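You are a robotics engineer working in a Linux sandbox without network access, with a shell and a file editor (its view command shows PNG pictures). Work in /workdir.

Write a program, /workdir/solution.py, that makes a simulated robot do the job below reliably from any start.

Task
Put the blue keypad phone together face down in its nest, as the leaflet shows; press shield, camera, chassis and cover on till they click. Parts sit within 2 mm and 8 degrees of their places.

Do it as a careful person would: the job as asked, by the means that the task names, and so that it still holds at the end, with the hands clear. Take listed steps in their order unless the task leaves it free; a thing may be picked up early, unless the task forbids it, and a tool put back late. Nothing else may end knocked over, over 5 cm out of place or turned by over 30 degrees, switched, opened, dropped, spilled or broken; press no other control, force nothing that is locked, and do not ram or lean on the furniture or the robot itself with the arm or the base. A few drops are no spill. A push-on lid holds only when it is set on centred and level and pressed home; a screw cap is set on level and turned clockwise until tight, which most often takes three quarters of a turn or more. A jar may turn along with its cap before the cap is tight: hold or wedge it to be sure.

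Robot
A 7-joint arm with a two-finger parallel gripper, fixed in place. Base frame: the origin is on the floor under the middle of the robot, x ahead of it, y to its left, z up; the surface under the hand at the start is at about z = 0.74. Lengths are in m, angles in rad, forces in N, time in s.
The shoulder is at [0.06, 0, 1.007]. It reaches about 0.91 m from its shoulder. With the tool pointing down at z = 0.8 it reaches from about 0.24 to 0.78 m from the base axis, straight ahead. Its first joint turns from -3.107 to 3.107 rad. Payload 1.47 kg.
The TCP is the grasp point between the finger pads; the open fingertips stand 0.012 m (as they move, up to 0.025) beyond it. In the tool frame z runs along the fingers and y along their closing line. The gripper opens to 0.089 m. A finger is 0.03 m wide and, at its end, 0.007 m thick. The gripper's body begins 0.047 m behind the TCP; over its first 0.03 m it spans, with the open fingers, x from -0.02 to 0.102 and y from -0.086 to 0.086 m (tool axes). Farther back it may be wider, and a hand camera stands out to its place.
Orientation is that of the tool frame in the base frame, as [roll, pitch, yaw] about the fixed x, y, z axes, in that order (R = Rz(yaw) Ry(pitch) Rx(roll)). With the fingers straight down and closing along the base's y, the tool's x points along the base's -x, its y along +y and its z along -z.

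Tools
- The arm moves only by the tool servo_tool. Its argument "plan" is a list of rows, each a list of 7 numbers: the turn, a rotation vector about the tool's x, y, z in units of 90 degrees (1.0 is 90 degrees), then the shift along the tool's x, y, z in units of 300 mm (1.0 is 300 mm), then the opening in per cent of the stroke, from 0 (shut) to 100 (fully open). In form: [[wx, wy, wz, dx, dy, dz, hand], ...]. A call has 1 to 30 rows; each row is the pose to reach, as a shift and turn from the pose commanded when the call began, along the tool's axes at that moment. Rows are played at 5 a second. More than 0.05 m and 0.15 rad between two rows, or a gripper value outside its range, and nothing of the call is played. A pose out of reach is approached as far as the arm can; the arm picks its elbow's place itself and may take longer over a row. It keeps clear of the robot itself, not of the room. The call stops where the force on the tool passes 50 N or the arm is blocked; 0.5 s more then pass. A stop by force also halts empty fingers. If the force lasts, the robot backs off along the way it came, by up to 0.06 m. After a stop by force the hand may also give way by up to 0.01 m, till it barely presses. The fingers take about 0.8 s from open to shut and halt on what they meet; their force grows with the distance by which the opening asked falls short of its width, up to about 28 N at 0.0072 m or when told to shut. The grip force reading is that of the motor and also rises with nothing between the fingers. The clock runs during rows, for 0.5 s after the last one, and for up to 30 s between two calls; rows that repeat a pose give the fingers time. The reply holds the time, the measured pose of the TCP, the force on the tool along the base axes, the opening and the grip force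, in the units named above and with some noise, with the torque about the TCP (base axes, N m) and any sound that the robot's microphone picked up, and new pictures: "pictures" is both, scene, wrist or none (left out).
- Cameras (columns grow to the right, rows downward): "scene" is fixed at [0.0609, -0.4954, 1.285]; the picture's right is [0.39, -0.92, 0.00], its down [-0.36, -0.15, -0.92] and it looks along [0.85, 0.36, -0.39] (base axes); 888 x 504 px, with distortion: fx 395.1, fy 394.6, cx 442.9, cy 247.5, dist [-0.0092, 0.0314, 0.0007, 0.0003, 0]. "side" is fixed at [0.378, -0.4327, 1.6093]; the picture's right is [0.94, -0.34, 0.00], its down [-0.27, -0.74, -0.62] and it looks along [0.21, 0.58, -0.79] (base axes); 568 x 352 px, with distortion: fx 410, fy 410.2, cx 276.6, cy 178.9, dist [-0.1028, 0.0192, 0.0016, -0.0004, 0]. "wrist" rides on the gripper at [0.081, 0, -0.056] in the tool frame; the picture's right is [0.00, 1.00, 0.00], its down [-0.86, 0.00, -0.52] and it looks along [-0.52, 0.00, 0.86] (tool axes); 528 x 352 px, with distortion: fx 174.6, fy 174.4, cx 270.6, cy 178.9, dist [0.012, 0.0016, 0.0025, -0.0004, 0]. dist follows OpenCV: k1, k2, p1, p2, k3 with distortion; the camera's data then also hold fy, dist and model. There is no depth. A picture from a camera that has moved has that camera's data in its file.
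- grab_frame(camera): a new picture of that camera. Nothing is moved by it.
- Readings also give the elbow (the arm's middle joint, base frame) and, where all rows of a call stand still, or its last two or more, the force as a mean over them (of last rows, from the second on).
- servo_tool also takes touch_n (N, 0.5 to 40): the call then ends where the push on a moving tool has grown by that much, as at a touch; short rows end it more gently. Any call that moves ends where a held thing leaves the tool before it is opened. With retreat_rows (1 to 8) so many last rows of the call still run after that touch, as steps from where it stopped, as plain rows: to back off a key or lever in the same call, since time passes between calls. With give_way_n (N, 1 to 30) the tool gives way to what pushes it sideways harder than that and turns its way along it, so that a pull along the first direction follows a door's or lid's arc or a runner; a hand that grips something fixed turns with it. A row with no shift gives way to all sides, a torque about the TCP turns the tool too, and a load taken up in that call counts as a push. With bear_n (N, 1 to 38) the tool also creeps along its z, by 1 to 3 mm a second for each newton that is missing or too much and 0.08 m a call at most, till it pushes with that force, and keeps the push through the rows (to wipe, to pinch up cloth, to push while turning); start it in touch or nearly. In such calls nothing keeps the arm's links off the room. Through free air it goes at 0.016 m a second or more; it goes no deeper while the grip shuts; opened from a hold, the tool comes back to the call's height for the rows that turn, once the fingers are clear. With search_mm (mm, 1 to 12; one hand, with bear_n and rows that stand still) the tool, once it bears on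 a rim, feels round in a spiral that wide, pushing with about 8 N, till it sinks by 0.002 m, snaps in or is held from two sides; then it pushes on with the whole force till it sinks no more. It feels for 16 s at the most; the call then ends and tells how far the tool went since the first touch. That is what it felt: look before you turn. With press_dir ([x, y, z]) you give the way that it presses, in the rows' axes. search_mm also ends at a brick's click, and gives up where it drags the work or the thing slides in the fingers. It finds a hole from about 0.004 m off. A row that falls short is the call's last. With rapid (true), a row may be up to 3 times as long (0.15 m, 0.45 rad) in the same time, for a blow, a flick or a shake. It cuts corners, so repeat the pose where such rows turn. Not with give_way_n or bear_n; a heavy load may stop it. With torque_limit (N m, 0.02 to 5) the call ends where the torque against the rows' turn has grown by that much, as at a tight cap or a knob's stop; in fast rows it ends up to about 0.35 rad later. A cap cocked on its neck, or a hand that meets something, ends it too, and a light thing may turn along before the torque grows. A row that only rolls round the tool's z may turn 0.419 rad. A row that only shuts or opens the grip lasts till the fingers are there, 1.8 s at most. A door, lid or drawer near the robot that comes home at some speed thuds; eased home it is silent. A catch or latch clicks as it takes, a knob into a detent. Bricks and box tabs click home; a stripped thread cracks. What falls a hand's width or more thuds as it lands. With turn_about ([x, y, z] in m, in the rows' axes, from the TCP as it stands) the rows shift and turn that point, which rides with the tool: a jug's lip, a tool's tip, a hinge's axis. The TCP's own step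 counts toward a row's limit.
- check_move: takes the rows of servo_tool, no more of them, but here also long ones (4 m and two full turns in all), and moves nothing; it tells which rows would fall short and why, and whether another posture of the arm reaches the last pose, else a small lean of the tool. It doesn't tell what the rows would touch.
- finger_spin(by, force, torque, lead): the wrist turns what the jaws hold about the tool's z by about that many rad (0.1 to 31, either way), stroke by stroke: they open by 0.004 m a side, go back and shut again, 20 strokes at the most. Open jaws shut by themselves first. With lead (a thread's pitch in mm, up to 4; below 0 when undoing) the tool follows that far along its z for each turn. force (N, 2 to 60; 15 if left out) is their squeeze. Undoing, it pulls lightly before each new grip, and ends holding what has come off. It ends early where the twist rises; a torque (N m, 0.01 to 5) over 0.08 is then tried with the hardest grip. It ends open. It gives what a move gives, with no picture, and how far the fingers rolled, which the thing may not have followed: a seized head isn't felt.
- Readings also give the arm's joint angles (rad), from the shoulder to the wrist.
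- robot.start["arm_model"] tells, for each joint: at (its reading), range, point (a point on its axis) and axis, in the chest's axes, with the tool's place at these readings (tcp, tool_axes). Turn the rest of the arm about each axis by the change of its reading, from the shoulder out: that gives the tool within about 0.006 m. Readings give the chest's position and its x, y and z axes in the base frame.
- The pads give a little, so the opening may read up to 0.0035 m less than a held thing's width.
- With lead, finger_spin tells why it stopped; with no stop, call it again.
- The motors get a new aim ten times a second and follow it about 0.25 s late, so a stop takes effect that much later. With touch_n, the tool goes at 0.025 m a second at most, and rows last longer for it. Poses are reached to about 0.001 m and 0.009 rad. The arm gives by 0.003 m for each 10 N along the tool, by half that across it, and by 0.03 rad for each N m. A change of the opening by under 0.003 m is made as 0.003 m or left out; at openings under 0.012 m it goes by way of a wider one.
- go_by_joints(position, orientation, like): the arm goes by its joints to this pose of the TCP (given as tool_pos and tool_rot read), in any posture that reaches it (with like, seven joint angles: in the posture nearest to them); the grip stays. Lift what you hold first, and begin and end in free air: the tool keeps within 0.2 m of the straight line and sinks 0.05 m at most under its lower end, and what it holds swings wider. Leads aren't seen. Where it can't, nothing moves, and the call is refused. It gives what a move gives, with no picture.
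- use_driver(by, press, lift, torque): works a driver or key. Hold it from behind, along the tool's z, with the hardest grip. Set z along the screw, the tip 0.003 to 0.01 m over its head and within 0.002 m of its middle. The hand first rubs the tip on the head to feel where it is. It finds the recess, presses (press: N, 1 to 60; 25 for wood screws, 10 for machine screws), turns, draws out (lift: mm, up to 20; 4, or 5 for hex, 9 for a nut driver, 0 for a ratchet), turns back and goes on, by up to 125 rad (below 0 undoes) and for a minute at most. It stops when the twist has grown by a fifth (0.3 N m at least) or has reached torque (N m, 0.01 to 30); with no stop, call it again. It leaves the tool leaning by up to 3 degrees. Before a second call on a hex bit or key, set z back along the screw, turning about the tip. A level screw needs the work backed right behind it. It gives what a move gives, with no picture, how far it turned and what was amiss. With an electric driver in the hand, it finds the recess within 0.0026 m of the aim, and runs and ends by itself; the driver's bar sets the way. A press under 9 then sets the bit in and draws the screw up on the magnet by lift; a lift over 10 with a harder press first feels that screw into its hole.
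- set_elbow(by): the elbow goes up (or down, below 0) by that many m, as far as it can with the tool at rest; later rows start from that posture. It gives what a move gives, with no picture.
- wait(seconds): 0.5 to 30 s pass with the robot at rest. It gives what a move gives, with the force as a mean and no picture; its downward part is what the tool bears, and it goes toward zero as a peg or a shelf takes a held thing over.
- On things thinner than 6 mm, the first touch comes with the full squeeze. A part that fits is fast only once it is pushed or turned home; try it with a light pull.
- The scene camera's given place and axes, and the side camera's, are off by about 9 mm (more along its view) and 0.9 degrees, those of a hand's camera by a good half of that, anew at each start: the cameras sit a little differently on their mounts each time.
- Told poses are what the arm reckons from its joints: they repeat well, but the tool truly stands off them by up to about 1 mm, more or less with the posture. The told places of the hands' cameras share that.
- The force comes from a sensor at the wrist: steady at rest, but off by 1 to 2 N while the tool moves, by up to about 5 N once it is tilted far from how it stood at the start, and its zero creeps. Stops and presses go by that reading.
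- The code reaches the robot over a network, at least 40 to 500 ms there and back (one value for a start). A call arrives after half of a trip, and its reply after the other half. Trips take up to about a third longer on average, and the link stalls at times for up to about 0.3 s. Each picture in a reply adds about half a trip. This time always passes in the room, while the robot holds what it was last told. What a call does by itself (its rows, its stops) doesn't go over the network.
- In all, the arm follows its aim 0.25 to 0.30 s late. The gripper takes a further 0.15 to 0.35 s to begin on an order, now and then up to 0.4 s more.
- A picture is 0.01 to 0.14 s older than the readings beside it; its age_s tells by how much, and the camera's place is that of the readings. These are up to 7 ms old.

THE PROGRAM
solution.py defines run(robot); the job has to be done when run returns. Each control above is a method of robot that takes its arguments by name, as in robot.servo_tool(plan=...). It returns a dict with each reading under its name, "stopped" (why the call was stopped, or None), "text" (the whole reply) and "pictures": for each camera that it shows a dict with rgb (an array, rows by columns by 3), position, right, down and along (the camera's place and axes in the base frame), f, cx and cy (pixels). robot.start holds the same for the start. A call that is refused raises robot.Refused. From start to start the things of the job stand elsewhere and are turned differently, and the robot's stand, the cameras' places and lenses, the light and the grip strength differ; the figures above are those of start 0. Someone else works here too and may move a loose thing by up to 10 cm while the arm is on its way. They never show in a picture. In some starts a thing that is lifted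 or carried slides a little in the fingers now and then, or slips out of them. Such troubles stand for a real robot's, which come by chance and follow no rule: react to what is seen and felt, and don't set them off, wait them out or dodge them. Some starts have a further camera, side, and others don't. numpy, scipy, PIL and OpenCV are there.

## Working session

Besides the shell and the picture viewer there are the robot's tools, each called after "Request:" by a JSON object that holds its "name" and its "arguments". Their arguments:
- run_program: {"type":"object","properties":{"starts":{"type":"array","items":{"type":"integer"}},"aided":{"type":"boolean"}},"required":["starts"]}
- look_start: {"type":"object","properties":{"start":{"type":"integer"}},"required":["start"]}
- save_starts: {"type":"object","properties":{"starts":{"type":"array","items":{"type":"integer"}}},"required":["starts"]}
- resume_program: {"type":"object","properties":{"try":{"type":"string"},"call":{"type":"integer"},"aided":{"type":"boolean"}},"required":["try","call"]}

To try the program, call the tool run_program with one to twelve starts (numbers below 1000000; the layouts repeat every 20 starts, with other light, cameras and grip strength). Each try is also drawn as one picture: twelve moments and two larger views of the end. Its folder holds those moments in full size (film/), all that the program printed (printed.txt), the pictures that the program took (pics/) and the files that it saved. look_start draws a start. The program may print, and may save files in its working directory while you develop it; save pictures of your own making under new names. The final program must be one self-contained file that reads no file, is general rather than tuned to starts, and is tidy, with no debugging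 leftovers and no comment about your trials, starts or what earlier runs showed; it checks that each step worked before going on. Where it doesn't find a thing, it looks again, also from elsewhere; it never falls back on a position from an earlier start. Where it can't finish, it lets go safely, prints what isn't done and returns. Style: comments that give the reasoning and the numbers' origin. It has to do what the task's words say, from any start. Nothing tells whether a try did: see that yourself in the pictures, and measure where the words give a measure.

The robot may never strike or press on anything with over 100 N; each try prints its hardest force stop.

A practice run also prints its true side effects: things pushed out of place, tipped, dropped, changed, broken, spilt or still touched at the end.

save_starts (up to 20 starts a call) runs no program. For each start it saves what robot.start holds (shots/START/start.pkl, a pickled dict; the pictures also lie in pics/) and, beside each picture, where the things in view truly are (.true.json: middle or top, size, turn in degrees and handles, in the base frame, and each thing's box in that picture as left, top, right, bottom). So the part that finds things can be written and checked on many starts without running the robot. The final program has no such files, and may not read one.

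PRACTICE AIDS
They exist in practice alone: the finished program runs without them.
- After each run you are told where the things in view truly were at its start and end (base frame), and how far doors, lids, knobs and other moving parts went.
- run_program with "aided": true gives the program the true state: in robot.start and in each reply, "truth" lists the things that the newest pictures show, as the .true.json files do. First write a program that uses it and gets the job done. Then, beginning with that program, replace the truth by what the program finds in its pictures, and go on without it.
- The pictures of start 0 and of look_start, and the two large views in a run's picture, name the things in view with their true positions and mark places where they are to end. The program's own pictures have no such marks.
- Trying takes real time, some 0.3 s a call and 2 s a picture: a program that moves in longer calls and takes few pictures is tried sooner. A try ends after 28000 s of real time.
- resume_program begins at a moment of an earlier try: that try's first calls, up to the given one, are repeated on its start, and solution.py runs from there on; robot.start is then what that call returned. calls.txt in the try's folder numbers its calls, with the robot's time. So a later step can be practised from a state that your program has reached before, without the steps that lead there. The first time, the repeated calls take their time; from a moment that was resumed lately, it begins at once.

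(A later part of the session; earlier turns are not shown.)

```bash
cd /workdir && cat src/a_head.py src/b_shapes.py src/c_parts.py
```

```text
from collections import namedtuple
from contextlib import suppress
from copy import deepcopy

import cv2
import numpy as np
from scipy.optimize import least_squares
from scipy.spatial.transform import Rotation


# ---------------------------------------------------------------------------------------------
# Poses: 4 x 4 matrices, lengths in mm
# ---------------------------------------------------------------------------------------------

def pose(x=0.0, y=0.0, z=0.0, yaw=0.0):
    T = np.eye(4)
    T[:2, :2] = [[np.cos(yaw), -np.sin(yaw)], [np.sin(yaw), np.cos(yaw)]]
    T[:3, 3] = x, y, z
    return T


def twist(v):
    """The pose of a shift v[:3] and a rotation vector v[3:]."""
    T = pose(*v[:3])
    T[:3, :3] = Rotation.from_rotvec(v[3:]).as_matrix()
    return T


def untwist(T):
    return np.r_[T[:3, 3], Rotation.from_matrix(T[:3, :3]).as_rotvec()]


def inv(T):
    return np.linalg.inv(T)


def apply(T, points):
    return np.asarray(points, float) @ T[:3, :3].T + T[:3, 3]


def yaw_of(T):
    return np.arctan2(T[1, 0], T[0, 0])


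def wrap(angle, period=2 * np.pi):
    return (angle + period / 2) % period - period / 2


def unit(angle):
    return np.array([np.cos(angle), np.sin(angle)])


# ---------------------------------------------------------------------------------------------
# Drawings of the things: upright prisms and flat prints
# ---------------------------------------------------------------------------------------------

Solid = namedtuple('Solid', 'outlines z0 z1 top sides')


def rect(w, h, x=0.0, y=0.0, r=0.0):
    """Counter-clockwise outline of a rectangle about (x, y) with corner radius r."""
    arc = np.linspace(0, np.pi / 2, 6) if r else [0.0]
    corners = [(1, 1), (-1, 1), (-1, -1), (1, -1)]
    return np.array([np.array([x + i * (w / 2 - r), y + j * (h / 2 - r)])
                     + r * unit(a + k * np.pi / 2) for k, (i, j) in enumerate(corners) for a in arc])


def disc(d, x=0.0, y=0.0):
    return rect(d, d, x, y, d / 2)


def arrow(w, h, x, y):
    """A triangle that points along +y from its base at y."""
    return np.array([[x - w / 2, y], [x + w / 2, y], [x, y + h]])


def dim(colour, by):
    return tuple(int(by * c) for c in colour)


def prism(outline, z0, z1, top, side=None, holes=()):
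    """The walls of holes get less light than the outer ones."""
    side = side or dim(top, 0.8)
    return Solid([outline] + [hole[::-1] for hole in holes], z0, z1, top,
                 [side] + [dim(side, 0.5)] * len(holes))


def flat(outline, z, colour):
    return prism(outline, z, z, colour)

# The makers' sizes and prints, in mm, measured in rectified close-ups. A part's frame sits in the
# middle of its underside, y toward the phone's top end. Colours are as seen in white light.
MAT, TABLE = (125, 125, 125), (75, 105, 125)
BLACK, RED, GOLD, STEEL = (45, 45, 45), (175, 60, 50), (190, 160, 105), (165, 165, 150)
BLUE, GREEN, CREAM, WHITE = (65, 95, 145), (50, 95, 65), (190, 185, 165), (205, 205, 195)
BLUISH = (-0.3, -0.7, 1.0)      # a mix of the three that is about 0 for all but the blue parts
CORNERS = [(1, 1), (-1, 1), (-1, -1), (1, -1)]


def fence(w, h, x, y):
    """The low wall that rings a seat on the board."""
    return prism(rect(w + 1.4, h + 1.4, x, y), 1, 2.3, (52, 55, 52), (32, 32, 32), [rect(w, h, x, y)])


def corner_walls(w, h, y, length, thick, z0, z1, top, side):
    """Eight short walls at the corners of a seat of w by h."""
    walls = [(length, thick, (w - length) / 2, (h + thick) / 2),
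             (thick, length, (w + thick) / 2, (h - length) / 2)]
    return [prism(rect(a, b, i * dx, y + j * dy), z0, z1, top, side)
            for i, j in CORNERS for a, b, dx, dy in walls]


def key_mat(length, rows, colour, arrow_y):
    return [prism(rect(42, length, r=2), 2.8, 4, colour), flat(arrow(4, 4, -6.2, arrow_y), 4, RED),
            *[flat(disc(3.2, x, y), 4, (55, 55, 55)) for x in (-12.5, 0, 12.5) for y in rows]]


NEST = [prism(rect(95.3, 167.4), -13.5, -8.6, (130, 135, 135), (70, 75, 75)),
        flat(arrow(18, 12, 0, 69.3), -8.6, RED),
        *[flat(disc(6.8, 39.9 * i, 76 * j), -6.6, STEEL) for i, j in CORNERS],
        prism(rect(63.7, 129.6), -8.6, -0.3, CREAM, (130, 125, 110)),
        *corner_walls(55.8, 121.7, 0, 22.5, 3.5, -0.3, 3.6, (191, 186, 166), (130, 125, 110))]

SHELL_INSIDE = rect(49.2, 115.4, r=5.8)
KEY_HOLES = [rect(38.6, 12.5, 0, -5.5, 1), rect(38.6, 36.3, 0, -33, 1)]
DECK, WELL = rect(51.1, 117.7, r=7.2), rect(36, 52.6, 0, -9.2)
WINDOWS = [rect(28.3, 19.1, 0, -9.6), rect(13.2, 5.8, 0, 10.8)]
DRAWINGS = {
    'shell': [prism(rect(54, 120, r=8), 0, 2.8, BLUE, (66, 95, 145), [SHELL_INSIDE]),
              prism(rect(50.6, 116.6, r=6.5), 2.8, 5.8, BLUE, (66, 95, 145), [SHELL_INSIDE]),
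              prism(SHELL_INSIDE, 0, 1.2, (55, 55, 55), None, KEY_HOLES),
              *[flat(hole, 0.2, (105, 105, 100)) for hole in KEY_HOLES],
              flat(rect(38.4, 38.3, 0, 25, 0.7), 1.2, (135, 150, 148)),
              flat(rect(11.8, 3.8, 0, 51.3), 1.2, (125, 120, 108))],
    'menu pad': key_mat(15, [0], (115, 170, 115), 1.7),
    'number pad': key_mat(39, [-14.55, -4.85, 4.85, 14.55], WHITE, 14.5),
    'earpiece': [prism(rect(16, 7), 0, 3, BLACK), flat(rect(6.3, 4.2, r=0.7), 3, (145, 145, 135)),
                 flat(rect(2.1, 2.8, -5.5), 3, GOLD), flat(rect(2.1, 2.8, 5.5), 3, GOLD)],
    'screen': [prism(rect(41, 41), 0, 3, (190, 190, 180)), flat(arrow(6.4, 6, 0, 12), 3, RED),
               flat(rect(20, 11, 0, -14.4), 3, (200, 140, 50))],
    'board': [prism(rect(48, 113.6, r=5.5), 0, 1, GREEN),
              fence(11.5, 11.5, -15.1, 47.3), fence(10.5, 10.5, 0, 47.3),
              fence(11.5, 9.5, 15.1, 47.3), fence(23.4, 16.5, 0, -46.3),
              flat(rect(28.6, 14.6, 0, 27.2), 1, (45, 78, 55)), flat(rect(23, 16, 0, -46.3), 1, (45, 78, 55)),
              flat(rect(8.1, 8.1, 0, 47.3), 1, BLACK), flat(rect(9.3, 9.3, -6.7, 27.3), 1, BLACK),
              flat(rect(8, 6.9, 6.4, 27.3), 1, BLACK), flat(rect(25, 14.7, 0, -9), 1, BLACK),
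              *[flat(rect(2.4, 3.4, x, y), 1, GOLD) for x in (-5.5, -0.8, 3.95) for y in (-6.2, -11.85)],
              prism(rect(11.2, 3.8, 0, 11.1), 1, 2.5, BLACK),
              *[flat(rect(2, 3.2, x, 11.1), 2.5, GOLD) for x in (-3.45, 0, 3.45)],
              *corner_walls(31.4, 17.4, 27.2, 5, 0.6, 1, 2.3, STEEL, STEEL),
              *corner_walls(26.5, 16.6, -9, 5, 0.6, 1, 2.6, STEEL, STEEL)],
    'camera': [prism(rect(9, 9), 0, 5, (58, 56, 58), (30, 30, 30)), flat(disc(6.4), 5, (75, 75, 83)),
               flat(disc(2.9), 5, (96, 106, 153))],
    'shield': [prism(rect(30, 16), 0, 3, STEEL),
               *[flat(disc(1.3, x, y), 3, BLACK) for x in (-8.9, 0, 8.9) for y in (-3.9, 3.9)]],
    'motor': [prism(disc(10), 0, 4, (150, 148, 135)), flat(disc(7.6), 4, RED)],
    'torch': [prism(rect(10, 8), 0, 5, WHITE), flat(disc(5), 5, (165, 165, 150)),
              flat(disc(3), 5, (205, 185, 75))],
    'SIM': [prism(rect(25, 15), 0, 1, (225, 190, 50)), flat(rect(11, 4.4), 1, (150, 125, 35)),
            flat(np.array([[8.4, -7.2], [12.2, -7.2], [12.2, -3.4]]), 1, BLACK)],
    'speaker': [prism(rect(22, 15), 0, 4, BLACK), flat(rect(18.4, 11.3, r=5), 4, STEEL),
                flat(rect(14.8, 7.7, r=3.6), 4, (190, 125, 65))],
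    'chassis': [prism(rect(53.7, 120, r=8), 0, 5.9, (150, 150, 145), (150, 150, 145), [DECK]),
                prism(DECK, 4.6, 7.5, (60, 60, 60), (60, 60, 60), [WELL]),
                prism(WELL, 3.8, 4.6, (50, 50, 50), None, WINDOWS),
                flat(WELL, 0.1, (70, 70, 70)),
                flat(rect(29.4, 11.6, 0, 26.2), 7.5, (230, 230, 215)),
                flat(rect(22, 6.5, 0, 26.2), 7.5, (165, 165, 155)),
                flat(rect(6.7, 6.7, 0, 47), 7.5, (25, 25, 25)),
                flat(rect(6.7, 5.8, 15.1, 47), 7.5, (25, 25, 25))],
    'battery': [prism(rect(34, 50), 0, 5, (195, 195, 188), (110, 110, 110)),
                flat(rect(33.4, 9.9, 0, 19.85), 5, (62, 112, 102)),
                *[flat(rect(2.4, 4.5, x, 21.6), 5, GOLD) for x in (-3.7, 0, 3.7)],
                flat(rect(20.6, 4.7, 0, -17.7), 5, (115, 115, 110))],
    'cover': [prism(rect(53.8, 119.8, r=8.3), 1, 6, (58, 90, 145)),
              flat(rect(27.5, 12.5, 6.45, 46.9, 1.2), 6, (38, 38, 36)),
              flat(disc(6.4, 0, 46.9), 6, (58, 65, 82)), flat(disc(5.5, 14.8, 46.9), 6, (225, 218, 165)),
              *[flat(rect(17, 1.2, 0, y), 6, (70, 75, 90)) for y in (-43.4, -45.8, -48.2)]],
}
```

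```bash
cd /workdir && cat src/d_vision.py src/e_arm.py
```

```text
# ---------------------------------------------------------------------------------------------
# Seeing: draw a thing into a picture, and move it till drawing and picture agree
# ---------------------------------------------------------------------------------------------

FINE = 4            # drawings are made this much finer than the picture, then averaged down
LENS_BLUR = 0.7     # px; how soft an edge is in the hand camera's pictures

# How far a fit may stray from its first guess (mm and rad, along the thing's own axes).
NUDGED = (1, 1, 1e-3, 1e-4, 1e-4, 0.01)     # has at most been jogged
FLAT = (10, 10, 0.01, 1e-4, 1e-4, 0.3)      # lies level at a known height
LEVEL = (10, 10, 10, 1e-4, 1e-4, 0.3)       # lies level
FREE = (10, 10, 10, 0.2, 0.2, 0.3)

Fit = namedtuple('Fit', 'pose score seen info')


class View:
    """A picture, freed of lens distortion, with the camera's pose and the pixels it can trust."""

    def __init__(self, picture):
        self.K = np.array([[picture['f'], 0, picture['cx']],
                           [0, picture.get('fy', picture['f']), picture['cy']], [0, 0, 1.0]])
        h, w = picture['rgb'].shape[:2]
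        u, v = cv2.initUndistortRectifyMap(self.K, np.array(picture.get('dist', [0.0] * 5), float),
                                           None, self.K, (w, h), cv2.CV_32FC1)
        self.rgb = cv2.remap(picture['rgb'].astype(np.float32), u, v, cv2.INTER_CUBIC,
                             borderMode=cv2.BORDER_REPLICATE)
        self.clear = ((u > 1) & (u < w - 2) & (v > 1) & (v < h - 2)).astype(np.uint8)
        axes = np.array([picture['right'], picture['down'], picture['along']], float).T
        self.told = pose(*(1000 * np.array(picture['position'], float)))
        self.told[:3, :3] = Rotation.from_matrix(axes).as_matrix()
        self.camera = self.told
        self.hue = None         # if set, only this mix of red, green and blue is looked at

    def project(self, T, points):
        """Pixels of points given in the frame T; what is behind the lens lands far outside."""
        q = apply(inv(self.camera) @ T, points)
        return (q[:, :2] / np.maximum(q[:, 2:], 5.0)) * self.K.diagonal()[:2] + self.K[:2, 2]

    def hide(self, T, corners):
        """Distrust the pixels that a convex body covers."""
        hull = cv2.convexHull(np.round(self.project(T, corners) * 16).astype(np.int32))
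        cv2.fillConvexPoly(self.clear, hull, 0, shift=4)

    def plan(self, T, size, scale):
        """The picture as a map of the plane z = 0 of T, `scale` mm a pixel, and its valid part."""
        w, h = (int(round(s / scale)) for s in size)
        to_plane = np.array([[scale, 0, -scale * (w - 1) / 2], [0, -scale, scale * (h - 1) / 2],
                             [0, 0, 0], [0, 0, 1]])
        H = self.K @ (inv(self.camera) @ T)[:3] @ to_plane
        flags = cv2.INTER_LINEAR | cv2.WARP_INVERSE_MAP
        ahead = H[2, 0] * np.arange(w) + H[2, 1] * np.arange(h)[:, None] + H[2, 2] > 0
        valid = cv2.warpPerspective(self.clear * 255, H, (w, h), flags=flags) > 250
        return cv2.warpPerspective(self.rgb, H, (w, h), flags=flags), valid & ahead


def draw(view, things, box):
    """Paints things [(solids, pose)] from the bottom up into the pixel box (u0, v0, u1, v1).

    Gives a fine image of face numbers, and for each number (thing's index, colour, height).
    Going up slab by slab hides what is hidden, as the camera is above all of them.
    """
    u0, v0, u1, v1 = box
    image = np.zeros(((v1 - v0) * FINE, (u1 - u0) * FINE), np.uint8)
    faces = {None: 0}
    eyes = [apply(inv(T), view.camera[:3, 3])[:2] for _, T in things]

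    def pixels(T, outline, z):
        uv = view.project(T, np.c_[outline, np.full(len(outline), z)])
        return np.round(((uv - (u0, v0) + 0.5) * FINE - 0.5) * 16).astype(np.int32)

    def number(*face):
        return faces.setdefault(face, len(faces))

    solids = [(i, T, s) for i, (group, T) in enumerate(things) for s in group]
    levels = sorted({round(T[2, 3] + z, 1) for _, T, s in solids for z in (s.z0, s.z1)})
    for below, level in zip([-np.inf] + levels, levels):
        tops = []
        for i, T, s in solids:
            foot, head = round(T[2, 3] + s.z0, 1), round(T[2, 3] + s.z1, 1)
            if foot <= below and level <= head:
                za, zb = s.z0 + below - foot, s.z1 + level - head
                for o, side in zip(s.outlines, s.sides):
                    edge, sight = np.roll(o, -1, 0) - o, eyes[i] - o
                    facing = edge[:, 1] * sight[:, 0] > edge[:, 0] * sight[:, 1]
                    a, b = pixels(T, o, za), pixels(T, o, zb)
                    n = number(i, side, (s.z0 + s.z1) / 2)
                    for quad in np.stack([a, np.roll(a, -1, 0), np.roll(b, -1, 0), b], 1)[facing]:
                        cv2.fillConvexPoly(image, quad, n, shift=4)
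            if head == level:
                tops.append(([pixels(T, o, s.z1) for o in s.outlines], number(i, s.top, s.z1)))
        for outlines, n in tops:
            cv2.fillPoly(image, outlines, n, shift=4)
    return image, list(faces)[1:]


def blur(image, sigma):
    return cv2.GaussianBlur(image, (0, 0), sigma).reshape(image.shape)


def corners_of(solids):
    return np.vstack([np.c_[s.outlines[0], np.full(len(s.outlines[0]), z)]
                      for s in solids for z in (s.z0, s.z1)])


def compare(view, solids, T, ground, others, sigma):
    """Compares a picture with the drawing of a thing before the colour `ground`, among `others`.

    Light and colour cast are unknown, so each face's colour is fitted, and only edges are compared
    (a band-pass at `sigma` px), which leaves out soft shadows. Gives the normal equations for a
    better pose, the edges' correlation under the drawing's own colours, and the share in view.
    """
    corners = corners_of(solids)
    uv = view.project(T, corners)
    size, margin = view.clear.shape[::-1], int(3 * sigma + 5)
    u0, v0 = np.clip(uv.min(0) - margin, 0, size).astype(int)
    u1, v1 = np.clip(uv.max(0) + margin, 0, size).astype(int)
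    unseen = np.zeros((6, 6)), np.zeros(6), 0.0, 0.0
    if min(u1 - u0, v1 - v0) < 2 * margin:
        return unseen
    fine, faces = draw(view, [(solids, T), *others], (u0, v0, u1, v1))

    def share(numbers):
        table = np.zeros(256, np.uint8)
        table[numbers] = 255
        small = cv2.resize(cv2.LUT(fine, table), (u1 - u0, v1 - v0), interpolation=cv2.INTER_AREA)
        return small.astype(np.float32) / 255

    paints = {ground: [0]}
    for n, (_, colour, _) in enumerate(faces, 1):
        paints.setdefault(colour, []).append(n)
    own = share([n for n, face in enumerate(faces, 1) if face[0] == 0]) > 0
    clear = view.clear[v0:v1, u0:u1].astype(np.float32)
    reach = 2 * int(1.5 * sigma + 2) + 1
    near = (cv2.dilate(own.astype(np.uint8), np.ones((reach, reach))) > 0) & (clear > 0)
    if near.sum() < 40:
        return unseen
    weights = [blur(clear, s)[..., None] + 1e-4 for s in (sigma, 2 * sigma + 1.5)]

    def edges(image):
        image = image * clear[..., None]
        return blur(image, sigma) / weights[0] - blur(image, 2 * sigma + 1.5) / weights[1]

    picture = view.rgb[v0:v1, u0:u1]
    shares = blur(np.dstack([share(numbers) for numbers in paints.values()]), LENS_BLUR)
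    drawn = np.array(list(paints), np.float32)
    light = picture[near].mean(0) / (shares[near] @ drawn).mean(0)
    drawn *= light
    if view.hue is not None:
        mix = np.outer(view.hue / light, np.ones(3)).astype(np.float32)
        picture, drawn = picture @ mix, drawn @ mix
    basis = edges(shares)
    A, b = basis[near], edges(picture)[near]
    expected = A @ drawn
    # Far from the right pose, free colours could fit by swapping light and dark, so the coarse
    # steps keep close to the drawing's own.
    stiff = np.diag(0.1 / sigma + max(sigma - 1, 0) * np.square(A).sum(0))
    colours = drawn + np.linalg.solve(A.T @ A + stiff, A.T @ (b - expected))
    model = basis @ colours.astype(np.float32)
    error = b - model[near]

    # How each pixel's point on the thing moves in the picture with each of the six freedoms.
    heights = np.full(256, -99, np.float32)
    heights[1:len(faces) + 1] = [z if i == 0 else -99 for i, _, z in faces]
    height = heights[fine[FINE // 2::FINE, FINE // 2::FINE]]
    height = np.maximum(cv2.dilate(height, np.ones((3, 3))), corners[:, 2].min())[near]
    v, u = np.nonzero(near)
    rays = np.c_[u + u0, v + v0, np.ones(len(u))] @ inv(view.K).T
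    eye = inv(T) @ view.camera
    depth = (height - eye[2, 3]) / (rays @ eye[2, :3])
    points = apply(eye, rays * depth[:, None])
    du, dv = (np.gradient(model, axis=k)[near] * view.K[1 - k, 1 - k] for k in (1, 0))
    slope = np.stack([du, dv, -du * rays[:, :1] - dv * rays[:, 1:2]], -1) @ eye[:3, :3].T
    slope /= -depth[:, None, None]
    J = np.concatenate([slope, np.cross(points[:, None], slope)], -1).reshape(-1, 6)

    # Large errors are edges that the drawing lacks, and count less. Neighbouring pixels and the
    # three colours share their errors, about ten to one.
    miss = np.linalg.norm(error, axis=1)
    trust = np.repeat(1 / (1 + (miss / (4 * np.median(miss) + 1e-3)) ** 2), 3)
    trust /= 10 * np.mean(miss ** 2) + 1e-3
    score = (expected * b).sum() / np.sqrt((expected ** 2).sum() * (b ** 2).sum() + 1e-9)
    hull = cv2.convexHull((uv - (u0, v0)).astype(np.float32))
    inside = cv2.fillConvexPoly(np.zeros_like(clear), hull.astype(np.int32), 1)
    seen = min(1.0, (inside * clear).sum() / cv2.contourArea(hull))
    return J.T @ (J * trust[:, None]), J.T @ (trust * error.ravel()), float(score), float(seen)


def fit(views, solids, guess, ground, others=(), spread=FLAT, coarse=2.5):
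    """Refines a pose in all views at once; makes good an error of about twice `coarse` px."""
    T, prior, corners = guess, np.diag(1 / np.square(spread)), corners_of(solids[:1])
    for sigma in [s for s in (7.0, 4.0, 2.5, 1.5) if s <= coarse] + [0.7]:
        for _ in range(6):
            H, g, scores, seen = zip(*(compare(view, solids, T, ground, others, sigma) for view in views))
            step = twist(np.linalg.solve(sum(H) + prior, sum(g) + prior @ untwist(inv(T) @ guess)))
            T = T @ step
            if np.abs(apply(step, corners) - corners).max() < 0.05 * sigma ** 1.5:
                break
    return Fit(T, np.dot(scores, seen) / (sum(seen) + 1e-9), max(seen), sum(H))


def search(view, solids, ground, around, radius, turn=np.pi, count=3):
    """The likeliest poses of a thing within `radius` mm and `turn` rad of the pose `around`.

    The thing's plan is slid over the picture's plan, both in the logarithm of brightness: there
    light and colour cast drop out, and the contrast of an edge can be matched too.
    """
    corners = corners_of(solids)
    half, top = np.linalg.norm(corners[:, :2], axis=1).max(), max(s.z1 for s in solids)
    scale = max(half / 22, 0.7)
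    n = int(half / scale) + 4
    side = 2 * (n + int(radius / scale)) + 1
    plan, valid = view.plan(around @ pose(z=top), (side * scale,) * 2, scale / 2)
    plan, valid = (cv2.resize(a.astype(np.float32), (side, side), interpolation=cv2.INTER_AREA)
                   for a in (plan, valid))
    if not valid.any():
        return []

    def edges(image, weight):
        image = np.log(np.maximum(image, 0) + 0.1 * image[weight > 0].mean()) * weight[..., None]
        sharp, soft = (blur(image, s) / (blur(weight, s)[..., None] + 1e-4) for s in (1, 3))
        band = (sharp - soft) * weight[..., None]
        return band - 0.5 * band.mean(2, keepdims=True)     # shadows change brightness, not hue

    plan = edges(plan, valid)
    energy = np.square(plan).sum(2)
    found = []
    for yaw in np.linspace(-turn, turn, 2 * int(turn * half / scale / 3) + 1) if turn else [0.0]:
        image = np.full(((2 * n + 1) * FINE,) * 2 + (3,), ground, np.float32)
        for s in sorted(solids, key=lambda s: s.z1):
            outlines = [(o @ pose(yaw=yaw)[:2, :2].T * (1, -1) / scale + n + 0.5) * FINE - 0.5
                        for o in s.outlines]
            cv2.fillPoly(image, [np.round(16 * o).astype(np.int32) for o in outlines], s.top, shift=4)
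        image = cv2.resize(image, (2 * n + 1,) * 2, interpolation=cv2.INTER_AREA)
        area = cv2.dilate((np.abs(image - ground).sum(2) > 1).astype(np.float32), np.ones((5, 5)))
        pattern = edges(image, np.ones_like(area)) * area[..., None]
        match = 2 * cv2.matchTemplate(plan, pattern, cv2.TM_CCORR) / (
            cv2.matchTemplate(energy, area, cv2.TM_CCORR) + np.square(pattern).sum())
        for _ in range(count):
            _, best, _, (u, v) = cv2.minMaxLoc(match)
            cv2.circle(match, (u, v), n // 2, -1, -1)
            x, y = (np.array([u, v]) + n - side // 2) * (scale, -scale)
            found.append((best, x, y, yaw))
    chosen = []
    for best, x, y, yaw in sorted(found, reverse=True):
        if all(np.hypot(x - a, y - b) > half / 2 or abs(wrap(yaw - c)) > 0.6 for _, a, b, c in chosen):
            chosen.append((best, x, y, yaw))
    return [(best, around @ pose(x, y, 0, yaw)) for best, x, y, yaw in chosen[:count]]

# ---------------------------------------------------------------------------------------------
# The arm
# ---------------------------------------------------------------------------------------------

SHOULDER = np.array([60.0, 0.0, 1007.0])
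STROKE = 88.8       # mm between the open fingers
FINGER = 15.0       # half of a finger's width


def hand(heading, lean=0.0):
    """The tool pointing down with its camera toward `heading`; a lean tips the fingers that way."""
    return pose(yaw=heading) @ twist([0, 0, 0, 0, -lean, 0]) @ np.diag([1.0, -1, -1, 1])


def tip(opening):
    """How far the fingertips stand beyond the TCP: they swing on links of 55 mm."""
    return np.sqrt(55 ** 2 - (opening / 2 - 9) ** 2) - 29.85


def above(T, height):
    return pose(z=height) @ T


def box(x, y, z):
    return [(a, b, c) for a in x for b in y for c in z]


def toe_height(T, opening):
    """The height of the lowest corner of the fingertips, which are 7 mm thick."""
    side = opening / 2 + 7
    return apply(T, box((-FINGER, FINGER), (-side, side), (tip(opening),)))[:, 2].min()


def raised(T, height):
    """The tool pose T, lifted if need be to have the fingertips at `height` whatever the opening."""
    return above(T, max(0, height - toe_height(T, 18)))


def bearing(T):
    return np.arctan2(T[1, 3] - SHOULDER[1], T[0, 3] - SHOULDER[0])


def tilt_of(T):
    """The level rotation vector that takes straight down into the tool's z."""
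    return np.cross([0, 0, -1], T[:3, 2]) / np.sinc(np.arccos(min(-T[2, 2], 1)) / np.pi)


def lean_of(T):
    return np.linalg.norm(tilt_of(T))


def heading_of(T):
    return yaw_of(twist([0, 0, 0, *-tilt_of(T)]) @ T)


def wrist_turn(T):
    """About the last joint's angle: the camera's heading, counted from straight outward."""
    return wrap(heading_of(T) - bearing(T))


def reachable(T):
    """The wrist sits 267 mm behind the TCP and 76 mm off its axis, at most 647 mm from the shoulder;
    7 mm of that are kept in hand. The last joint stops at 3.05 rad."""
    x, y, z = apply(inv(T), SHOULDER)
    return np.hypot(np.hypot(x, y) - 76, z + 267) < 640 and abs(wrist_turn(T)) < 2.8


class Hitch(Exception):
    """A step went wrong, and may be tried again."""


class Arm:
    """Moves in base coordinates. Rows count from the pose last commanded, which is kept in `aim`."""

    def __init__(self, robot):
        self.robot = robot
        self.clicks = 0
        self.read(robot.start)
        self.aim, self.asked = self.tool, self.opening
        self.mount = None               # the hand camera's told pose in the tool frame
        self.mount_error = np.eye(4)    # its true pose in the told one

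    def read(self, reply):
        self.reply = reply
        self.tool = pose(*(1000 * np.array(reply['tool_pos'], float)))
        self.tool[:3, :3] = Rotation.from_euler('xyz', reply['tool_rot']).as_matrix()
        self.opening = 1000 * reply['opening']
        self.force = np.array(reply['contact_force'], float)
        # A push fit that comes out again pops.
        text = reply.get('text', '')
        self.clicks += text.count('snap') + text.count('click') - text.count('pop')

    def play(self, poses, **options):
        """Runs through poses, five a second; tells whether nothing stopped it."""
        for first in range(0, len(poses), 30):
            chunk = poses[first:first + 30]
            steps = [untwist(inv(self.aim) @ T) for T in chunk]
            percent = float(np.clip(100 * self.asked / STROKE, 0, 100))
            plan = [[*(s[3:] / (np.pi / 2)).tolist(), *(s[:3] / 300).tolist(), percent] for s in steps]
            self.read(self.robot.servo_tool(plan=plan, **options))
            if self.reply['stopped'] or 'out of reach' in self.reply['text']:
                self.aim = self.tool
                return False
            self.aim = chunk[-1]
        return True

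    @staticmethod
    def line(A, B, step):
        """Poses from A to B, `step` mm apart at most and eased at both ends. The hand turns by way
        of straight outward, since the last joint can't pass the opposite heading."""
        turn = wrist_turn(B) - wrist_turn(A) + wrap(bearing(B) - bearing(A))
        start = np.r_[A[:3, 3], tilt_of(A)]
        change = np.r_[B[:3, 3], tilt_of(B)] - start
        rows = max(np.linalg.norm(change[:3]) / step, (abs(turn) + np.linalg.norm(change[3:])) / 0.13)
        count = int(np.ceil(rows)) + 2 if rows > 1 else 1
        speeds = [min(k + 1, count - k, 3) for k in range(count)]
        return [twist(start + t * change) @ hand(heading_of(A) + t * turn)
                for t in np.cumsum(speeds) / np.sum(speeds)]

    def go(self, *stops, step=25.0, opening=None, **options):
        """Goes through the given poses in straight lines and comes to rest."""
        if opening is not None:
            self.asked = opening
        poses = [self.aim]
        for T in stops:
            poses += self.line(poses[-1], T, step)
        if not self.play(poses[1:] + poses[-1:], **options):
            raise Hitch(self.reply['stopped'] or 'out of reach')

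    def go_by_joints(self, T):
        """To T with the elbow up and the last joint near the middle of its range."""
        rpy = Rotation.from_matrix(T[:3, :3]).as_euler('xyz')
        self.read(self.robot.go_by_joints(position=(T[:3, 3] / 1000).tolist(), orientation=rpy.tolist(),
                                          like=[float(bearing(T)), 0.1, 0, 1.8, 0, 1.4, 0]))
        self.aim = self.tool

    def rise(self, height):
        """Straight up from a touch. Under load the pose commanded lies beyond the one read, by
        0.35 mm a newton, so the aim is taken anew in free air."""
        self.aim = self.tool
        poses = self.line(self.aim, above(self.aim, height + 0.35 * max(self.force[2], 0)), 3)
        self.play(poses + poses[-1:])
        self.aim = self.tool

    def grip(self, opening):
        self.asked = opening
        self.play([self.aim] * 5)

    def let_go(self, width):
        """Fingers that leave at speed fling a light part, so they first only come clear of it."""
        self.grip(width + 1.5)
        self.grip(width + 5)
        self.go(above(self.aim, 8), step=3)

    def holds(self):
        """Empty fingers get to within 0.7 mm of the opening asked."""
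        return self.opening > self.asked + 1.8

    def miss(self, T, lever):
        """How far off T the fingertips are: along x, y and z, and by the turn at `lever` mm."""
        point = (0, 0, tip(self.opening))
        shift = apply(self.tool, point) - apply(T, point)
        return np.r_[shift, lever * untwist(self.tool @ inv(T))[5]]

    def land(self, T, within, lever, tries=24):
        """Comes to rest about `within` mm from T. The joints move in steps worth 0.5 to 1 mm, which
        leaves a scatter of 0.3 mm, so the hand hops anew till its reading is good."""
        for k in range(tries):
            miss = np.abs(self.miss(T, lever))
            if max(*(miss[:2] + 0.5 * miss[3]), miss[2] / 2) < within * (1 + k / 16):
                return True
            self.aim = self.aim @ twist(0.6 * untwist(inv(self.aim) @ self.tool))
            if not self.play([above(T, 3), above(T, 3), above(T, 1), T, T]):
                return False
        return False

    def feel(self, depth, force=2.0, step=1.0):
        """Sinks by `depth` mm at most, till the push has grown by `force`; tells whether it has."""
        count = int(np.ceil(depth / step))
        return not self.play([above(self.aim, -depth * (k + 1) / count) for k in range(count)],
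                             touch_n=force)

    def sound_height(self, depth):
        """The height of what the fingertips meet within `depth` mm, or None. A stop may leave them
        a joint's step clear of it, so they go down again, by 1 mm or about 2.5 N."""
        if not self.feel(depth):
            return None
        self.play([above(self.aim, -1)] * 2)
        return toe_height(self.tool, self.opening)

    def look(self, width=0.0, margin=1.0):
        """A picture from the hand, less what its fingers hide when they hold a thing of `width`."""
        view = View(self.robot.grab_frame(camera='wrist')['pictures']['wrist'])
        if self.mount is None:
            self.mount = inv(self.tool) @ view.told
        view.tool = view.told @ inv(self.mount)
        view.camera = view.told @ self.mount_error
        y, z, m = max(self.opening, width) / 2, tip(self.opening), margin
        for side in (1, -1):
            pad = box((-FINGER - m, FINGER + m), (side * (y - m), side * (y + 7 + m)), (z - 45, z + m))
            rib = box((-8 - m, 8 + m), (side * (y + 6), side * (y + 14 + m)), (z - 45, z - 9 + m))
            link = box((-18 - m, 18 + m), (side * (y + 4 - m), side * (y + 20 + m)), (z - 45, z - 38 + m))
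            for body in (pad, rib, link + box((-18, 18), (side * 6, side * 88), (-60, -50))):
                view.hide(view.tool, body)
        view.hide(view.tool, box((-22, 22 + m), (-50, 50), (-70, -45 + m)))
        return view
```

```bash
cd /workdir && cat src/f_parts.py; sed -n 1,330p src/g_job.py
```

```text
# ---------------------------------------------------------------------------------------------
# The parts in the leaflet's order, and how to hold them
# ---------------------------------------------------------------------------------------------

Q = np.pi / 2

# size: width, length and height.      seat: its place in its carrier's frame, clicked home.
# turn, shifts: the hand's heading off the part's y, and the offsets that way which keep the fingers
#     off what already sits round the seat. An offset toward the robot also saves reach.
# rim, deck: how high over the seat its fence stands, and what lies under the fingers there.
# pats: where shut fingers meet this part and no other.
Part = namedtuple('Part', 'size carrier seat turn shifts rim deck pats')
PARTS = {
    'shell':      Part((54, 120, 5.8), 'nest', (0, 0, 0), 0, (0, -10), 3.6, 0, [(0, 25, 1.2)]),
    'menu pad':   Part((42, 15, 4), 'shell', (0, -5.5, 0), 0, (0, -10), 1.2, 5.8, [(0, 0, 3.9)]),
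    'number pad': Part((42, 39, 4), 'shell', (0, -33, 0), 0, (0, -10), 1.2, 5.8, [(0, 0, 3.9)]),
    'earpiece':   Part((16, 7, 3), 'shell', (0, 51.3, 1.2), 0, (-10,), 1.5, 1.5, [(0, -2.5, 2.7)]),
    'screen':     Part((41, 41, 3), 'shell', (0, 25, 1.2), 0, (0, -10), 1.5, 4.6, [(0, 0, 2.7)]),
    'board':      Part((48, 114, 1), 'shell', (0, 0, 4.2), 0, (0, -10), 1.6, 1.6, [(0, 47.3, 2.3), (0, -27, 1)]),
    'shield':     Part((30, 16, 3), 'board', (0, 27.2, 1), 0, (0, -10), 1.4, 1.4, [(0, 0, 3)]),
    'camera':     Part((9, 9, 5), 'board', (0, 47.3, 1), 0, (5,), 1.4, 1.4, [(0, 0, 4.2)]),
    'motor':      Part((10, 10, 4), 'board', (-15.1, 47.3, 1), -Q, (-7, -10), 1.4, 3, [(-10, 0, 3.4)]),
    'torch':      Part((10, 8, 5), 'board', (15.1, 47.3, 1), Q, (-7, -10), 1.4, 3, [(10, 0, 4.2)]),
    'SIM':        Part((25, 15, 1), 'board', (0, -9, 1), 0, (0, -10), 1.5, 1.5, [(0, 0, 1.3)]),
    'speaker':    Part((22, 15, 4), 'board', (0, -46.3, 1), 0, (0, -10), 1.4, 1.4, [(0, 0, 4.1)]),
    'chassis':    Part((54, 120, 7.5), 'shell', (0, 0, 3.6), 0, (0, -10), 2.2, -0.8, [(0, 4, 4.5)]),
    'battery':    Part((34, 50, 5), 'chassis', (0, -9.2, 4.9), 0, (0, -10), 2.7, 2.7, [(0, 0, 5.2)]),
    'cover':      Part((54, 120, 6), 'chassis', (0, 0, 5.4), 0, (0, -10), 2.1, 0.5, [(0, 0, 6)]),
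}
KEY_PADS = ('menu pad', 'number pad')
PUSH_FITS = ('shield', 'camera', 'chassis', 'cover')
HIDES = {'board': ('menu pad', 'number pad', 'earpiece', 'screen'),     # the loose parts under a long one
         'chassis': ('motor', 'torch', 'SIM', 'speaker')}
PROUD = 1.1             # a push fit stands this much higher till it has clicked
FENCE = 1.3             # a part that rides on its fence stands this much higher
DEPTH = 4.0             # the fingertips reach this far under a part, as its pedestal is 7 mm tall; a
                        # shallow grip would let it out at the least slide
RUBBED = 8.0            # a part this near its seat is rubbed in; one farther off is picked up anew
NEAR = 2.5              # nearer than this, picking it up anew would gain nothing
SQUEEZE = 3.5           # asking for this much under a part's width grips it with about 18 N

# Parts that look the same after a share of a turn are taken to have turned as little as may be.
TURN_SEEN = {'motor': 0, 'camera': Q / 2, 'earpiece': Q, 'shield': Q, 'torch': Q, 'speaker': Q}

Grip = namedtuple('Grip', 'tool width')         # the tool's pose in the part's frame; the opening


def is_long(name):
    return PARTS[name].size[1] > 100


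def is_after(name, other):
    return list(PARTS).index(name) > list(PARTS).index(other)


def grip_on(name, lean, shift, skew=0.0):
    """A grip across the part. A leaning finger dips only its near corner, the toe; that goes 5 mm
    short of the point to be held."""
    part = PARTS[name]
    toe, across = 5.0 if lean else FINGER, part.size[1 if part.turn else 0]
    held = pose(*(shift * unit(Q + part.turn)), toe * np.sin(lean) - DEPTH)
    return Grip(held @ hand(Q + part.turn + skew, lean) @ pose(FINGER - toe, 0, -tip(across)),
                across / np.cos(skew) + 2 * toe * abs(np.tan(skew)))


def seated(name):
    """The drawing of a part with the dark gap that rings it in its seat."""
    if name in ('shell', 'chassis', 'cover'):
        return DRAWINGS[name]
    w, h, _ = PARTS[name].size
    gap = rect(w + 1.6, h + 1.6, r=5 if name in ('motor', 'board') else 0)
    return [flat(gap, 0.1, (30, 30, 30)), *DRAWINGS[name]]


def spread_for(name, spread):
    """The motor is round: pictures tell nothing of its turn."""
    return spread[:5] + (1e-4,) if name == 'motor' else spread


def distance(A, B):
    return np.linalg.norm(A[:2, 3] - B[:2, 3])


def covers(solids, P, T):
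    """Whether the middle of T lies within the outline of a drawing at P."""
    return bool((np.abs((inv(P) @ T)[:2, 3]) < solids[0].outlines[0].max(0) + 2).all())


def is_free(name, T, spots):
    """Whether the part could lie at T, with the others at their spots."""
    return not any(covers(DRAWINGS[n], P, T) or covers(DRAWINGS[name], T, P)
                   for n, P in spots.items() if n != name)


def misfit(name, A, B):
    """How far a corner of the part is carried, along x or y, from the pose A to the pose B."""
    w, h, _ = PARTS[name].size
    corners = box((-w / 2, w / 2), (-h / 2, h / 2), (0,))
    return np.abs(apply(inv(A) @ B, corners) - corners)[:, :2].max()

# ---------------------------------------------------------------------------------------------
# The job
# ---------------------------------------------------------------------------------------------

NEST_FLOOR = 754.0      # roughly, 14 mm over the table; it is then felt
REST, ON_MAT, ON_TABLE, ON_PHONE = -1.0, -8.0, -14.0, 6.0       # heights from the nest's floor
OVER_SHELL, OVER_FENCES = 4.1, 7.1      # there fingertips clear the shell's outer wall, and the board's fences

# Viewpoints in the nest's frame that take in the rests to its left and right.
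STATION = [(-215, 80), (-215, -10), (-215, -100), (215, -100), (215, -10), (215, 80)]

# Looks at the nest: the hand's turn, lean and height, and the point under the camera. The turned
# ones tell the camera's place from the nest's; those from far aside tell its turn.
NEST_VIEWS = [(0, 0.3, 85, 0, 15), (0, 0.3, 70, 120, 10), (0, 0.3, 70, -120, 10),
              (1.4, 0, 55, -15, 0), (-1.4, 0, 55, 15, 0), (0, 0.45, 36, 0, 0), (0, 0, 35, 0, 60)]

Load = namedtuple('Load', 'grip held')          # held: the part's pose in the tool's frame


class Unfinished(Exception):
    """The job can't be brought to its end."""


class Jam(Exception):
    """A part is kept from going home by what lies under it."""


class Assembly:
    def __init__(self, robot):
        self.arm = Arm(robot)
        self.nest = pose(z=NEST_FLOOR)
        self.placed = {}        # poses of what sits in the nest
        self.spots = {}         # where each loose part was last seen
        self.rests = {}         # where each was first picked up
        self.seat = None        # where the part in hand is to go
        self.load = None        # what the hand holds
        self.back = 125.0       # how far behind the nest's middle the table is known to be free
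        self.levels = [0.0]     # how much higher than drawn the seated parts have felt

    # --- getting about

    def travel(self, T, opening=None, **options):
        """To T, crossing with the fingertips 7 mm over the finished phone, the highest thing here."""
        A, height = self.arm.aim, self.nest[2, 3] + 24
        stops = [raised(P, height) for P in (A, T) if raised(P, height)[2, 3] > P[2, 3] + 1]
        self.arm.go(*(stops if distance(A, T) > 8 else []), T, opening=opening, **options)

    def within_reach(self, T, point, most=0.3):
        """The tool pose T, tipped outward about `point` as far as the arm needs."""
        pivot = pose(*point, yaw_of(self.nest))
        for tilt in np.arange(0, most + 0.01, 0.03):
            P = pivot @ twist([0, 0, 0, tilt, 0, 0]) @ inv(pivot) @ T
            if reachable(P):
                break
        return P

    def over(self, point, H, height):
        """The tool, turned like H, with its camera straight over `point` and its tips `height` up."""
        T = H.copy()
        T[:2, 3] = point[:2] - (T[:3, :3] @ (self.arm.mount @ self.arm.mount_error)[:3, 3])[:2]
        T[2, 3] = point[2]
        return raised(self.within_reach(raised(T, point[2] + height), point), point[2] + height)

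    def roomy(self, T):
        """The camera's housing must clear the side wall, and the leaflet, which leans back by 25
        degrees."""
        housing = box((self.arm.mount[0, 3] + 25,), (-20, 20), (-47,))
        x, y, z = apply(inv(self.nest) @ T, housing).T
        return (y < self.back + 0.47 * (z - ON_TABLE)).all() and (x > -405).all()

    def top_view(self, name, T, grip, opening=None, ahead=0.0):
        """A picture from straight over a part, or over its seat. Taking both alike cancels most of
        what error is left in the camera's place. The lens sees only 14 degrees ahead of straight
        down, so it goes toward a long part's far end. With no grip to go by, it looks outward."""
        H = T @ grip.tool if grip else hand(bearing(T), 0.3)
        ahead = max(ahead, PARTS[name].size[1] / 2 - 18 if grip else 0) * unit(yaw_of(H))
        level = max(T[2, 3], self.nest[2, 3] + REST)
        self.travel(self.over((*(T[:2, 3] + ahead), level), H, 26), opening)
        return self.arm.look()

    # --- the nest

    def find_nest(self):
        """Looks ahead and to both sides from close by the robot, where there is surely room. The
        nest's top end is the one away from the robot."""
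        arm = self.arm
        arm.go_by_joints(pose(400, 60, 1020) @ hand(0.4, 0.75))
        for height in (1020, 1100):
            for heading in (0.4, 1.1, -0.3, 1.8, -1.0):
                arm.go(pose(400, 60, height) @ hand(heading, 0.75), opening=STROKE)
                view = arm.look(margin=6)
                T = self.sight_nest(view, pose(*(SHOULDER[:2] + 500 * unit(heading)), NEST_FLOOR), 500, np.pi)
                if T is not None:
                    turn = 0 if T[:2, 1] @ unit(bearing(T)) > 0 else np.pi
                    self.nest = pose(*T[:2, 3], NEST_FLOOR, yaw_of(T) + turn)
                    # Looking round may have twisted the upper arm; this sets the elbow upright.
                    arm.go_by_joints(pose(*(SHOULDER[:2] + 520 * unit(bearing(T))), 900) @ hand(bearing(T)))
                    return
        raise Unfinished('the nest is not in sight')

    @staticmethod
    def sight_nest(view, around, radius, turn):
        """The nest scores over 0.55, other things on the bench about 0.3 at most."""
        for T in [P for _, P in search(view, NEST, TABLE, around, radius, turn)] + [around]:
            f = fit([view], NEST, T, TABLE, spread=(20, 20, 20, 1e-4, 1e-4, 0.3), coarse=7)
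            log('  nest?', f.score, f.seen, f.pose)
            if f.score * f.seen > 0.48:
                return f.pose
        return None

    def calibrate(self):
        """The hand camera sits up to 20 mm and a degree off its told place. Looks at the nest from
        all sides and a touch on its floor give that error and the nest's pose together."""
        arm, looks = self.arm, []
        for turn, lean, height, x, y in NEST_VIEWS:
            for higher in (0, 30, 60):
                H = self.nest @ hand(Q + turn, lean)
                self.travel(self.over(apply(self.nest, (x, y, 0)), H, height + higher))
                view = arm.look(margin=6)
                T = self.sight_nest(view, self.nest, 40, 0.15)
                if T is not None:
                    looks.append((view, fit([view], NEST, T, TABLE, spread=FREE, coarse=0)))
                    self.adjust(looks, NEST_FLOOR)
                    break
        if len(looks) < len(NEST_VIEWS) - 1:
            raise Unfinished('the nest is not seen well enough')
        floors = []
        for heading in (Q, 0):
            self.travel(above(self.nest, tip(0) + 8) @ hand(heading), opening=0)
            arm.grip(0)
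            floors.append(arm.sound_height(16))
            arm.rise(8)
        if None in floors:
            raise Unfinished('no floor is felt in the nest')
        self.adjust(looks, np.mean(floors))
        log('X', D(np.eye(4), arm.mount_error), 'nest', self.nest, np.array(floors), 'res', np.array([np.linalg.norm(D(v.told @ arm.mount_error @ inv(v.camera) @ f.pose, self.nest)[:3]) for v, f in looks]))

    def adjust(self, looks, floor):
        """The camera's error and the nest's pose that agree best with the looks taken so far."""
        arm_noise = np.diag([0.15, 0.15, 0.15, 1e-3, 1e-3, 1e-3]) ** 2
        terms = [(view.told, inv(view.camera) @ f.pose, np.linalg.cholesky(inv(inv(f.info) + arm_noise)).T)
                 for view, f in looks]
        scale = np.array([8, 8, 8, 0.015, 0.015, 0.015, 8, 8, 0.015])

        def misses(p):
            T = pose(p[6], p[7], floor, p[8])
            return np.concatenate([W @ untwist(inv(told @ twist(p[:6]) @ sight) @ T) for told, sight, W in terms]
                                  + [(p / scale)[:6]])

        guess = [*untwist(self.arm.mount_error), *self.nest[:2, 3], yaw_of(self.nest)]
        p = least_squares(misses, guess, loss='soft_l1', f_scale=2, x_scale=scale).x
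        self.arm.mount_error = twist(p[:6])
        self.nest = pose(p[6], p[7], floor, p[8])

    # --- finding parts

    def look_round(self, points, height):
        """Pictures from over the given points of the nest's frame."""
        views = []
        for x, y in points:
            self.travel(self.over(apply(self.nest, (x, y, 0)), self.nest @ hand(Q, 0.3), height), STROKE)
            views.append(self.arm.look())
        return views

    def scene(self, name, T):
        """The ground's colour at T, and the other things there."""
        if distance(T, self.nest) > 100:
            return MAT if T[2, 3] > self.nest[2, 3] + ON_MAT - 1.5 else TABLE, []
        return TABLE, [(NEST, self.nest)] + [(seated(n), P) for n, P in self.placed.items() if n != name]

    def matches(self, name, view, around, radius, turn, ground=MAT):
        """Poses of the part near `around`, each with its likeness: the mean of the search's score,
        which weighs hue, and the fit's, which weighs shape. From close by, true parts reach 0.6
        and look-alikes 0.5 at most."""
        solids, found = DRAWINGS[name], []
        for score, T in search(view, solids, ground, around, radius, min(turn, TURN_SEEN.get(name, turn))):
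            if score > 0.25:
                f = fit([view], solids, T, *self.scene(name, T), spread_for(name, FLAT))
                found.append(((score + f.score * f.seen) / 2, name, f.pose))
        return found

    def scan(self, name, views, level, yaw, turn):
        """Matches anywhere in the pictures. Only what lies on the phone can be in the nest."""
        ground, found = {ON_TABLE: TABLE, ON_PHONE: GREEN}.get(level, MAT), []
        for view in views:
            around = pose(*view.camera[:2, 3], self.nest[2, 3] + level, yaw)
            found += self.matches(name, view, around, 1.2 * (view.camera[2, 3] - around[2, 3]), turn, ground)
        return [m for m in found if covers(NEST, self.nest, m[2]) == (level == ON_PHONE)]

    def survey(self, height):
        """Finds the loose parts on their rests. The likeliest match claims its place first, so a
        detail of one part is not taken for another. Gives the pictures."""
        views, spots = self.look_round(STATION, height), {}
        found = [m for name in PARTS if name not in self.placed for m in
                 self.scan(name, views, REST, yaw_of(self.nest) + (Q if name == 'cover' else 0), 0.5)]
        for likeness, name, T in sorted(found, key=lambda m: -m[0]):
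            if likeness > 0.48 and name not in spots and is_free(name, T, spots):
                spots[name] = T
                log('  spot', name, likeness, apply(inv(self.nest), T[:3, 3])[:2], T, truth(name), 'next', max([0] + [m[0] for m in found if m[1] == name and distance(m[2], T) > 10]))
        # The round motor is taken to lie like its neighbour.
        if 'motor' in spots:
            spots['motor'][:3, :3] = spots.get('torch', self.nest)[:3, :3]
        self.spots.update(spots)
        # The leaflet stands at least 70 mm behind the last row of parts.
        self.back = max([self.back] + [(inv(self.nest) @ T)[1, 3] + 70 for T in spots.values()])
        return views

    def strays(self, name, views):
        """The three likeliest places of a part that has left its rest, turned any way."""
        others = {n: T for n, T in self.spots.items() if n not in self.placed}
        found = [m for level in (REST, ON_MAT, ON_TABLE, ON_PHONE)
                 for m in self.scan(name, views, level, yaw_of(self.spots[name]), np.pi)]
        places = []
        for likeness, _, T in sorted(found, key=lambda m: -m[0]):
            if likeness > 0.4 and is_free(name, T, others) and all(distance(T, P) > 8 for P in places):
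                places.append(T)
                log('  stray', name, likeness, apply(inv(self.nest), T[:3, 3]), T, truth(name))
        return places[:3]

    def guesses(self, name):
        """Where to look for a part: where it was, round that, and then all over the station."""
        yield self.spots[name]
        x, y = np.clip((inv(self.nest) @ self.spots[name])[:2, 3], (-300, -300), (400, self.back - 50))
        yield from self.strays(name, self.look_round([(x, y + 20)], 60))
        for height in (42, 110):
            views = self.survey(height) + self.look_round([(0, 80), (0, -100)], height)
            yield self.spots[name]
            yield from self.strays(name, views)

    def locate(self, name):
        """The part's pose, and a picture from over it."""
        for T in self.guesses(name):
            x, y = (inv(self.nest) @ T)[:2, 3]
            if not (-370 < x < 430 and -270 < y < self.back - 40):
                continue
            view = self.top_view(name, T, self.plan_grip(name, T), min(STROKE, PARTS[name].size[0] + 14))
            found = self.matches(name, view, T, 12, 0.3, self.scene(name, T)[0])
            likeness, _, T = max(found, key=lambda m: m[0], default=(0, name, T))
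            log('==', name, likeness, T, truth(name))
            show(f'{name}_a', [view], [(DRAWINGS[name], T)])
            if likeness > 0.52:
                self.spots[name] = T
                return T, view
        raise Unfinished(f'the {name} is not in sight')

    def seat_view(self, name, grip):
        """Over the phone's bare lower end the picture would hold too little to go by, so it is
        taken no farther down than 20 mm from the middle. A hand that leans far would hide the phone."""
        if lean_of(grip.tool) > 0.3:
            grip = grip_on(name, 0.3, 0)
        return self.top_view(name, self.seat, grip, STROKE if is_long(name) else 60, -20 - PARTS[name].seat[1])

    def follow(self, name, view, extra=()):
        """Follows the phone, which shifts in its nest, and sets the part's seat by it. The seat is
        then set by the bare carrier, since the loose parts in it have some play. That fit has less
        to go by and is not kept; for the shell it needs both ends in view, as for a long part."""
        carrier = PARTS[name].carrier
        if carrier == 'nest':
            return
        shell, whole = self.placed['shell'], []
        for n, P in self.placed.items():
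            M = inv(shell) @ P
            whole += [s._replace(outlines=[o @ M[:2, :2].T + M[:2, 3] for o in s.outlines],
                                 z0=s.z0 + M[2, 3], z1=s.z1 + M[2, 3]) for s in seated(n)]
        f = fit([view], whole, shell, TABLE, [(NEST, self.nest), *extra], NUDGED, 1.5)
        log('  whole', f.score, f.seen, D(shell, f.pose)[[0, 1, 5]], 'in nest', D(self.nest, f.pose)[[0, 1, 5]])
        if f.score < 0.25:
            return
        self.placed = {n: f.pose @ inv(shell) @ P for n, P in self.placed.items()}
        self.seat = self.seat_of(name)
        if carrier == 'shell' and not is_long(name):
            return
        T, bare = self.placed[carrier], deepcopy(view)
        loose = [(seated(n), P) for n, P in self.placed.items() if is_after(n, carrier) and not is_long(n)]
        for solids, P in [*loose, *extra]:
            corners = corners_of(solids)
            bare.hide(P, corners + np.sign(corners) * (0.7, 0.7, 0))
        if carrier == 'shell':
            # Only its rim shows now, between dark gaps of unknown width; its colour marks it out.
            bare.hue = BLUISH
        ground, others = self.scene(carrier, T)
        f = fit([bare], seated(carrier), T, ground, [*others, *extra], NUDGED, 0)
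        log('  carrier', f.score, f.seen, D(T, f.pose)[[0, 1, 5]])
        if f.score > 0.45:
            self.seat = f.pose @ pose(*PARTS[name].seat)

    # --- picking and placing

    def hand_at_seat(self, name, held):
        """A hand that is turned sideways gains no reach by leaning. It may tip, part and all, by
        up to 12 degrees: 2 mm across these small parts."""
        return self.within_reach(self.seat @ inv(held), self.seat[:3, 3], 0.21 if PARTS[name].turn else 0)

    def plan_grip(self, name, T, skews=(0.0,)):
        """The most upright grip that the arm reaches both at T and at the seat. It stays near the
        middle, since the rails under a long part stick out from 33 mm on."""
        options = [(0, shift) for shift in PARTS[name].shifts] + [(lean, 0) for lean in np.arange(0.15, 0.8, 0.1)]
        for _, lean, shift, skew in sorted((lean + abs(shift) / 150 + abs(skew), lean, shift, skew)
                                           for lean, shift in options for skew in skews):
            grip = grip_on(name, lean, shift, skew)
            if all(reachable(P) and self.roomy(P) for P in (T @ grip.tool, self.hand_at_seat(name, inv(grip.tool)))):
                log('grip', name, lean, shift, skew)
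                return grip
        return None

    def close_on(self, name, T, grip, top):
        """Brings the open fingers round the part, and gives its pose. A second look from half way,
        before their shadow falls on it, gives its height if it is off its rest."""
        arm, part, solids = self.arm, PARTS[name], DRAWINGS[name]
        halfway = raised(T @ grip.tool, self.nest[2, 3] + 25)
        halfway[:2, 3] = (halfway[:2, 3] + arm.aim[:2, 3]) / 2
        self.travel(halfway, min(STROKE, grip.width + 12))
        slant = arm.look()
        f = fit([top, slant], solids, T, *self.scene(name, T), spread_for(name, LEVEL), 4)
        score = compare(slant, solids, f.pose, *self.scene(name, T), 0.7)[2]
        log('  located', f.score, score, D(T, f.pose), truth(name))
        show(f'{name}_b', [slant], [(solids, f.pose)])
        if score < 0.1:
            raise Hitch(f'the {name} is not where it was')
        if score > 0.4 and abs(f.pose[2, 3] - T[2, 3]) > 3:
            T = self.spots[name] = f.pose
        goal = T @ grip.tool
        if covers(NEST, self.nest, T) and 'board' in self.placed:
            # Lower down, the fingers would take hold of the shell too, or of a fence on the board.
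            lowest = self.nest[2, 3] + (OVER_SHELL if name == 'chassis' else OVER_FENCES)
            goal = above(goal, max(0, lowest - toe_height(goal, grip.width)))
        self.travel(above(goal, 9), step=15)
        if arm.feel(9, force=3, step=2.3):
            # Off its rest the fingers meet the ground, and grip what stands over that.
```

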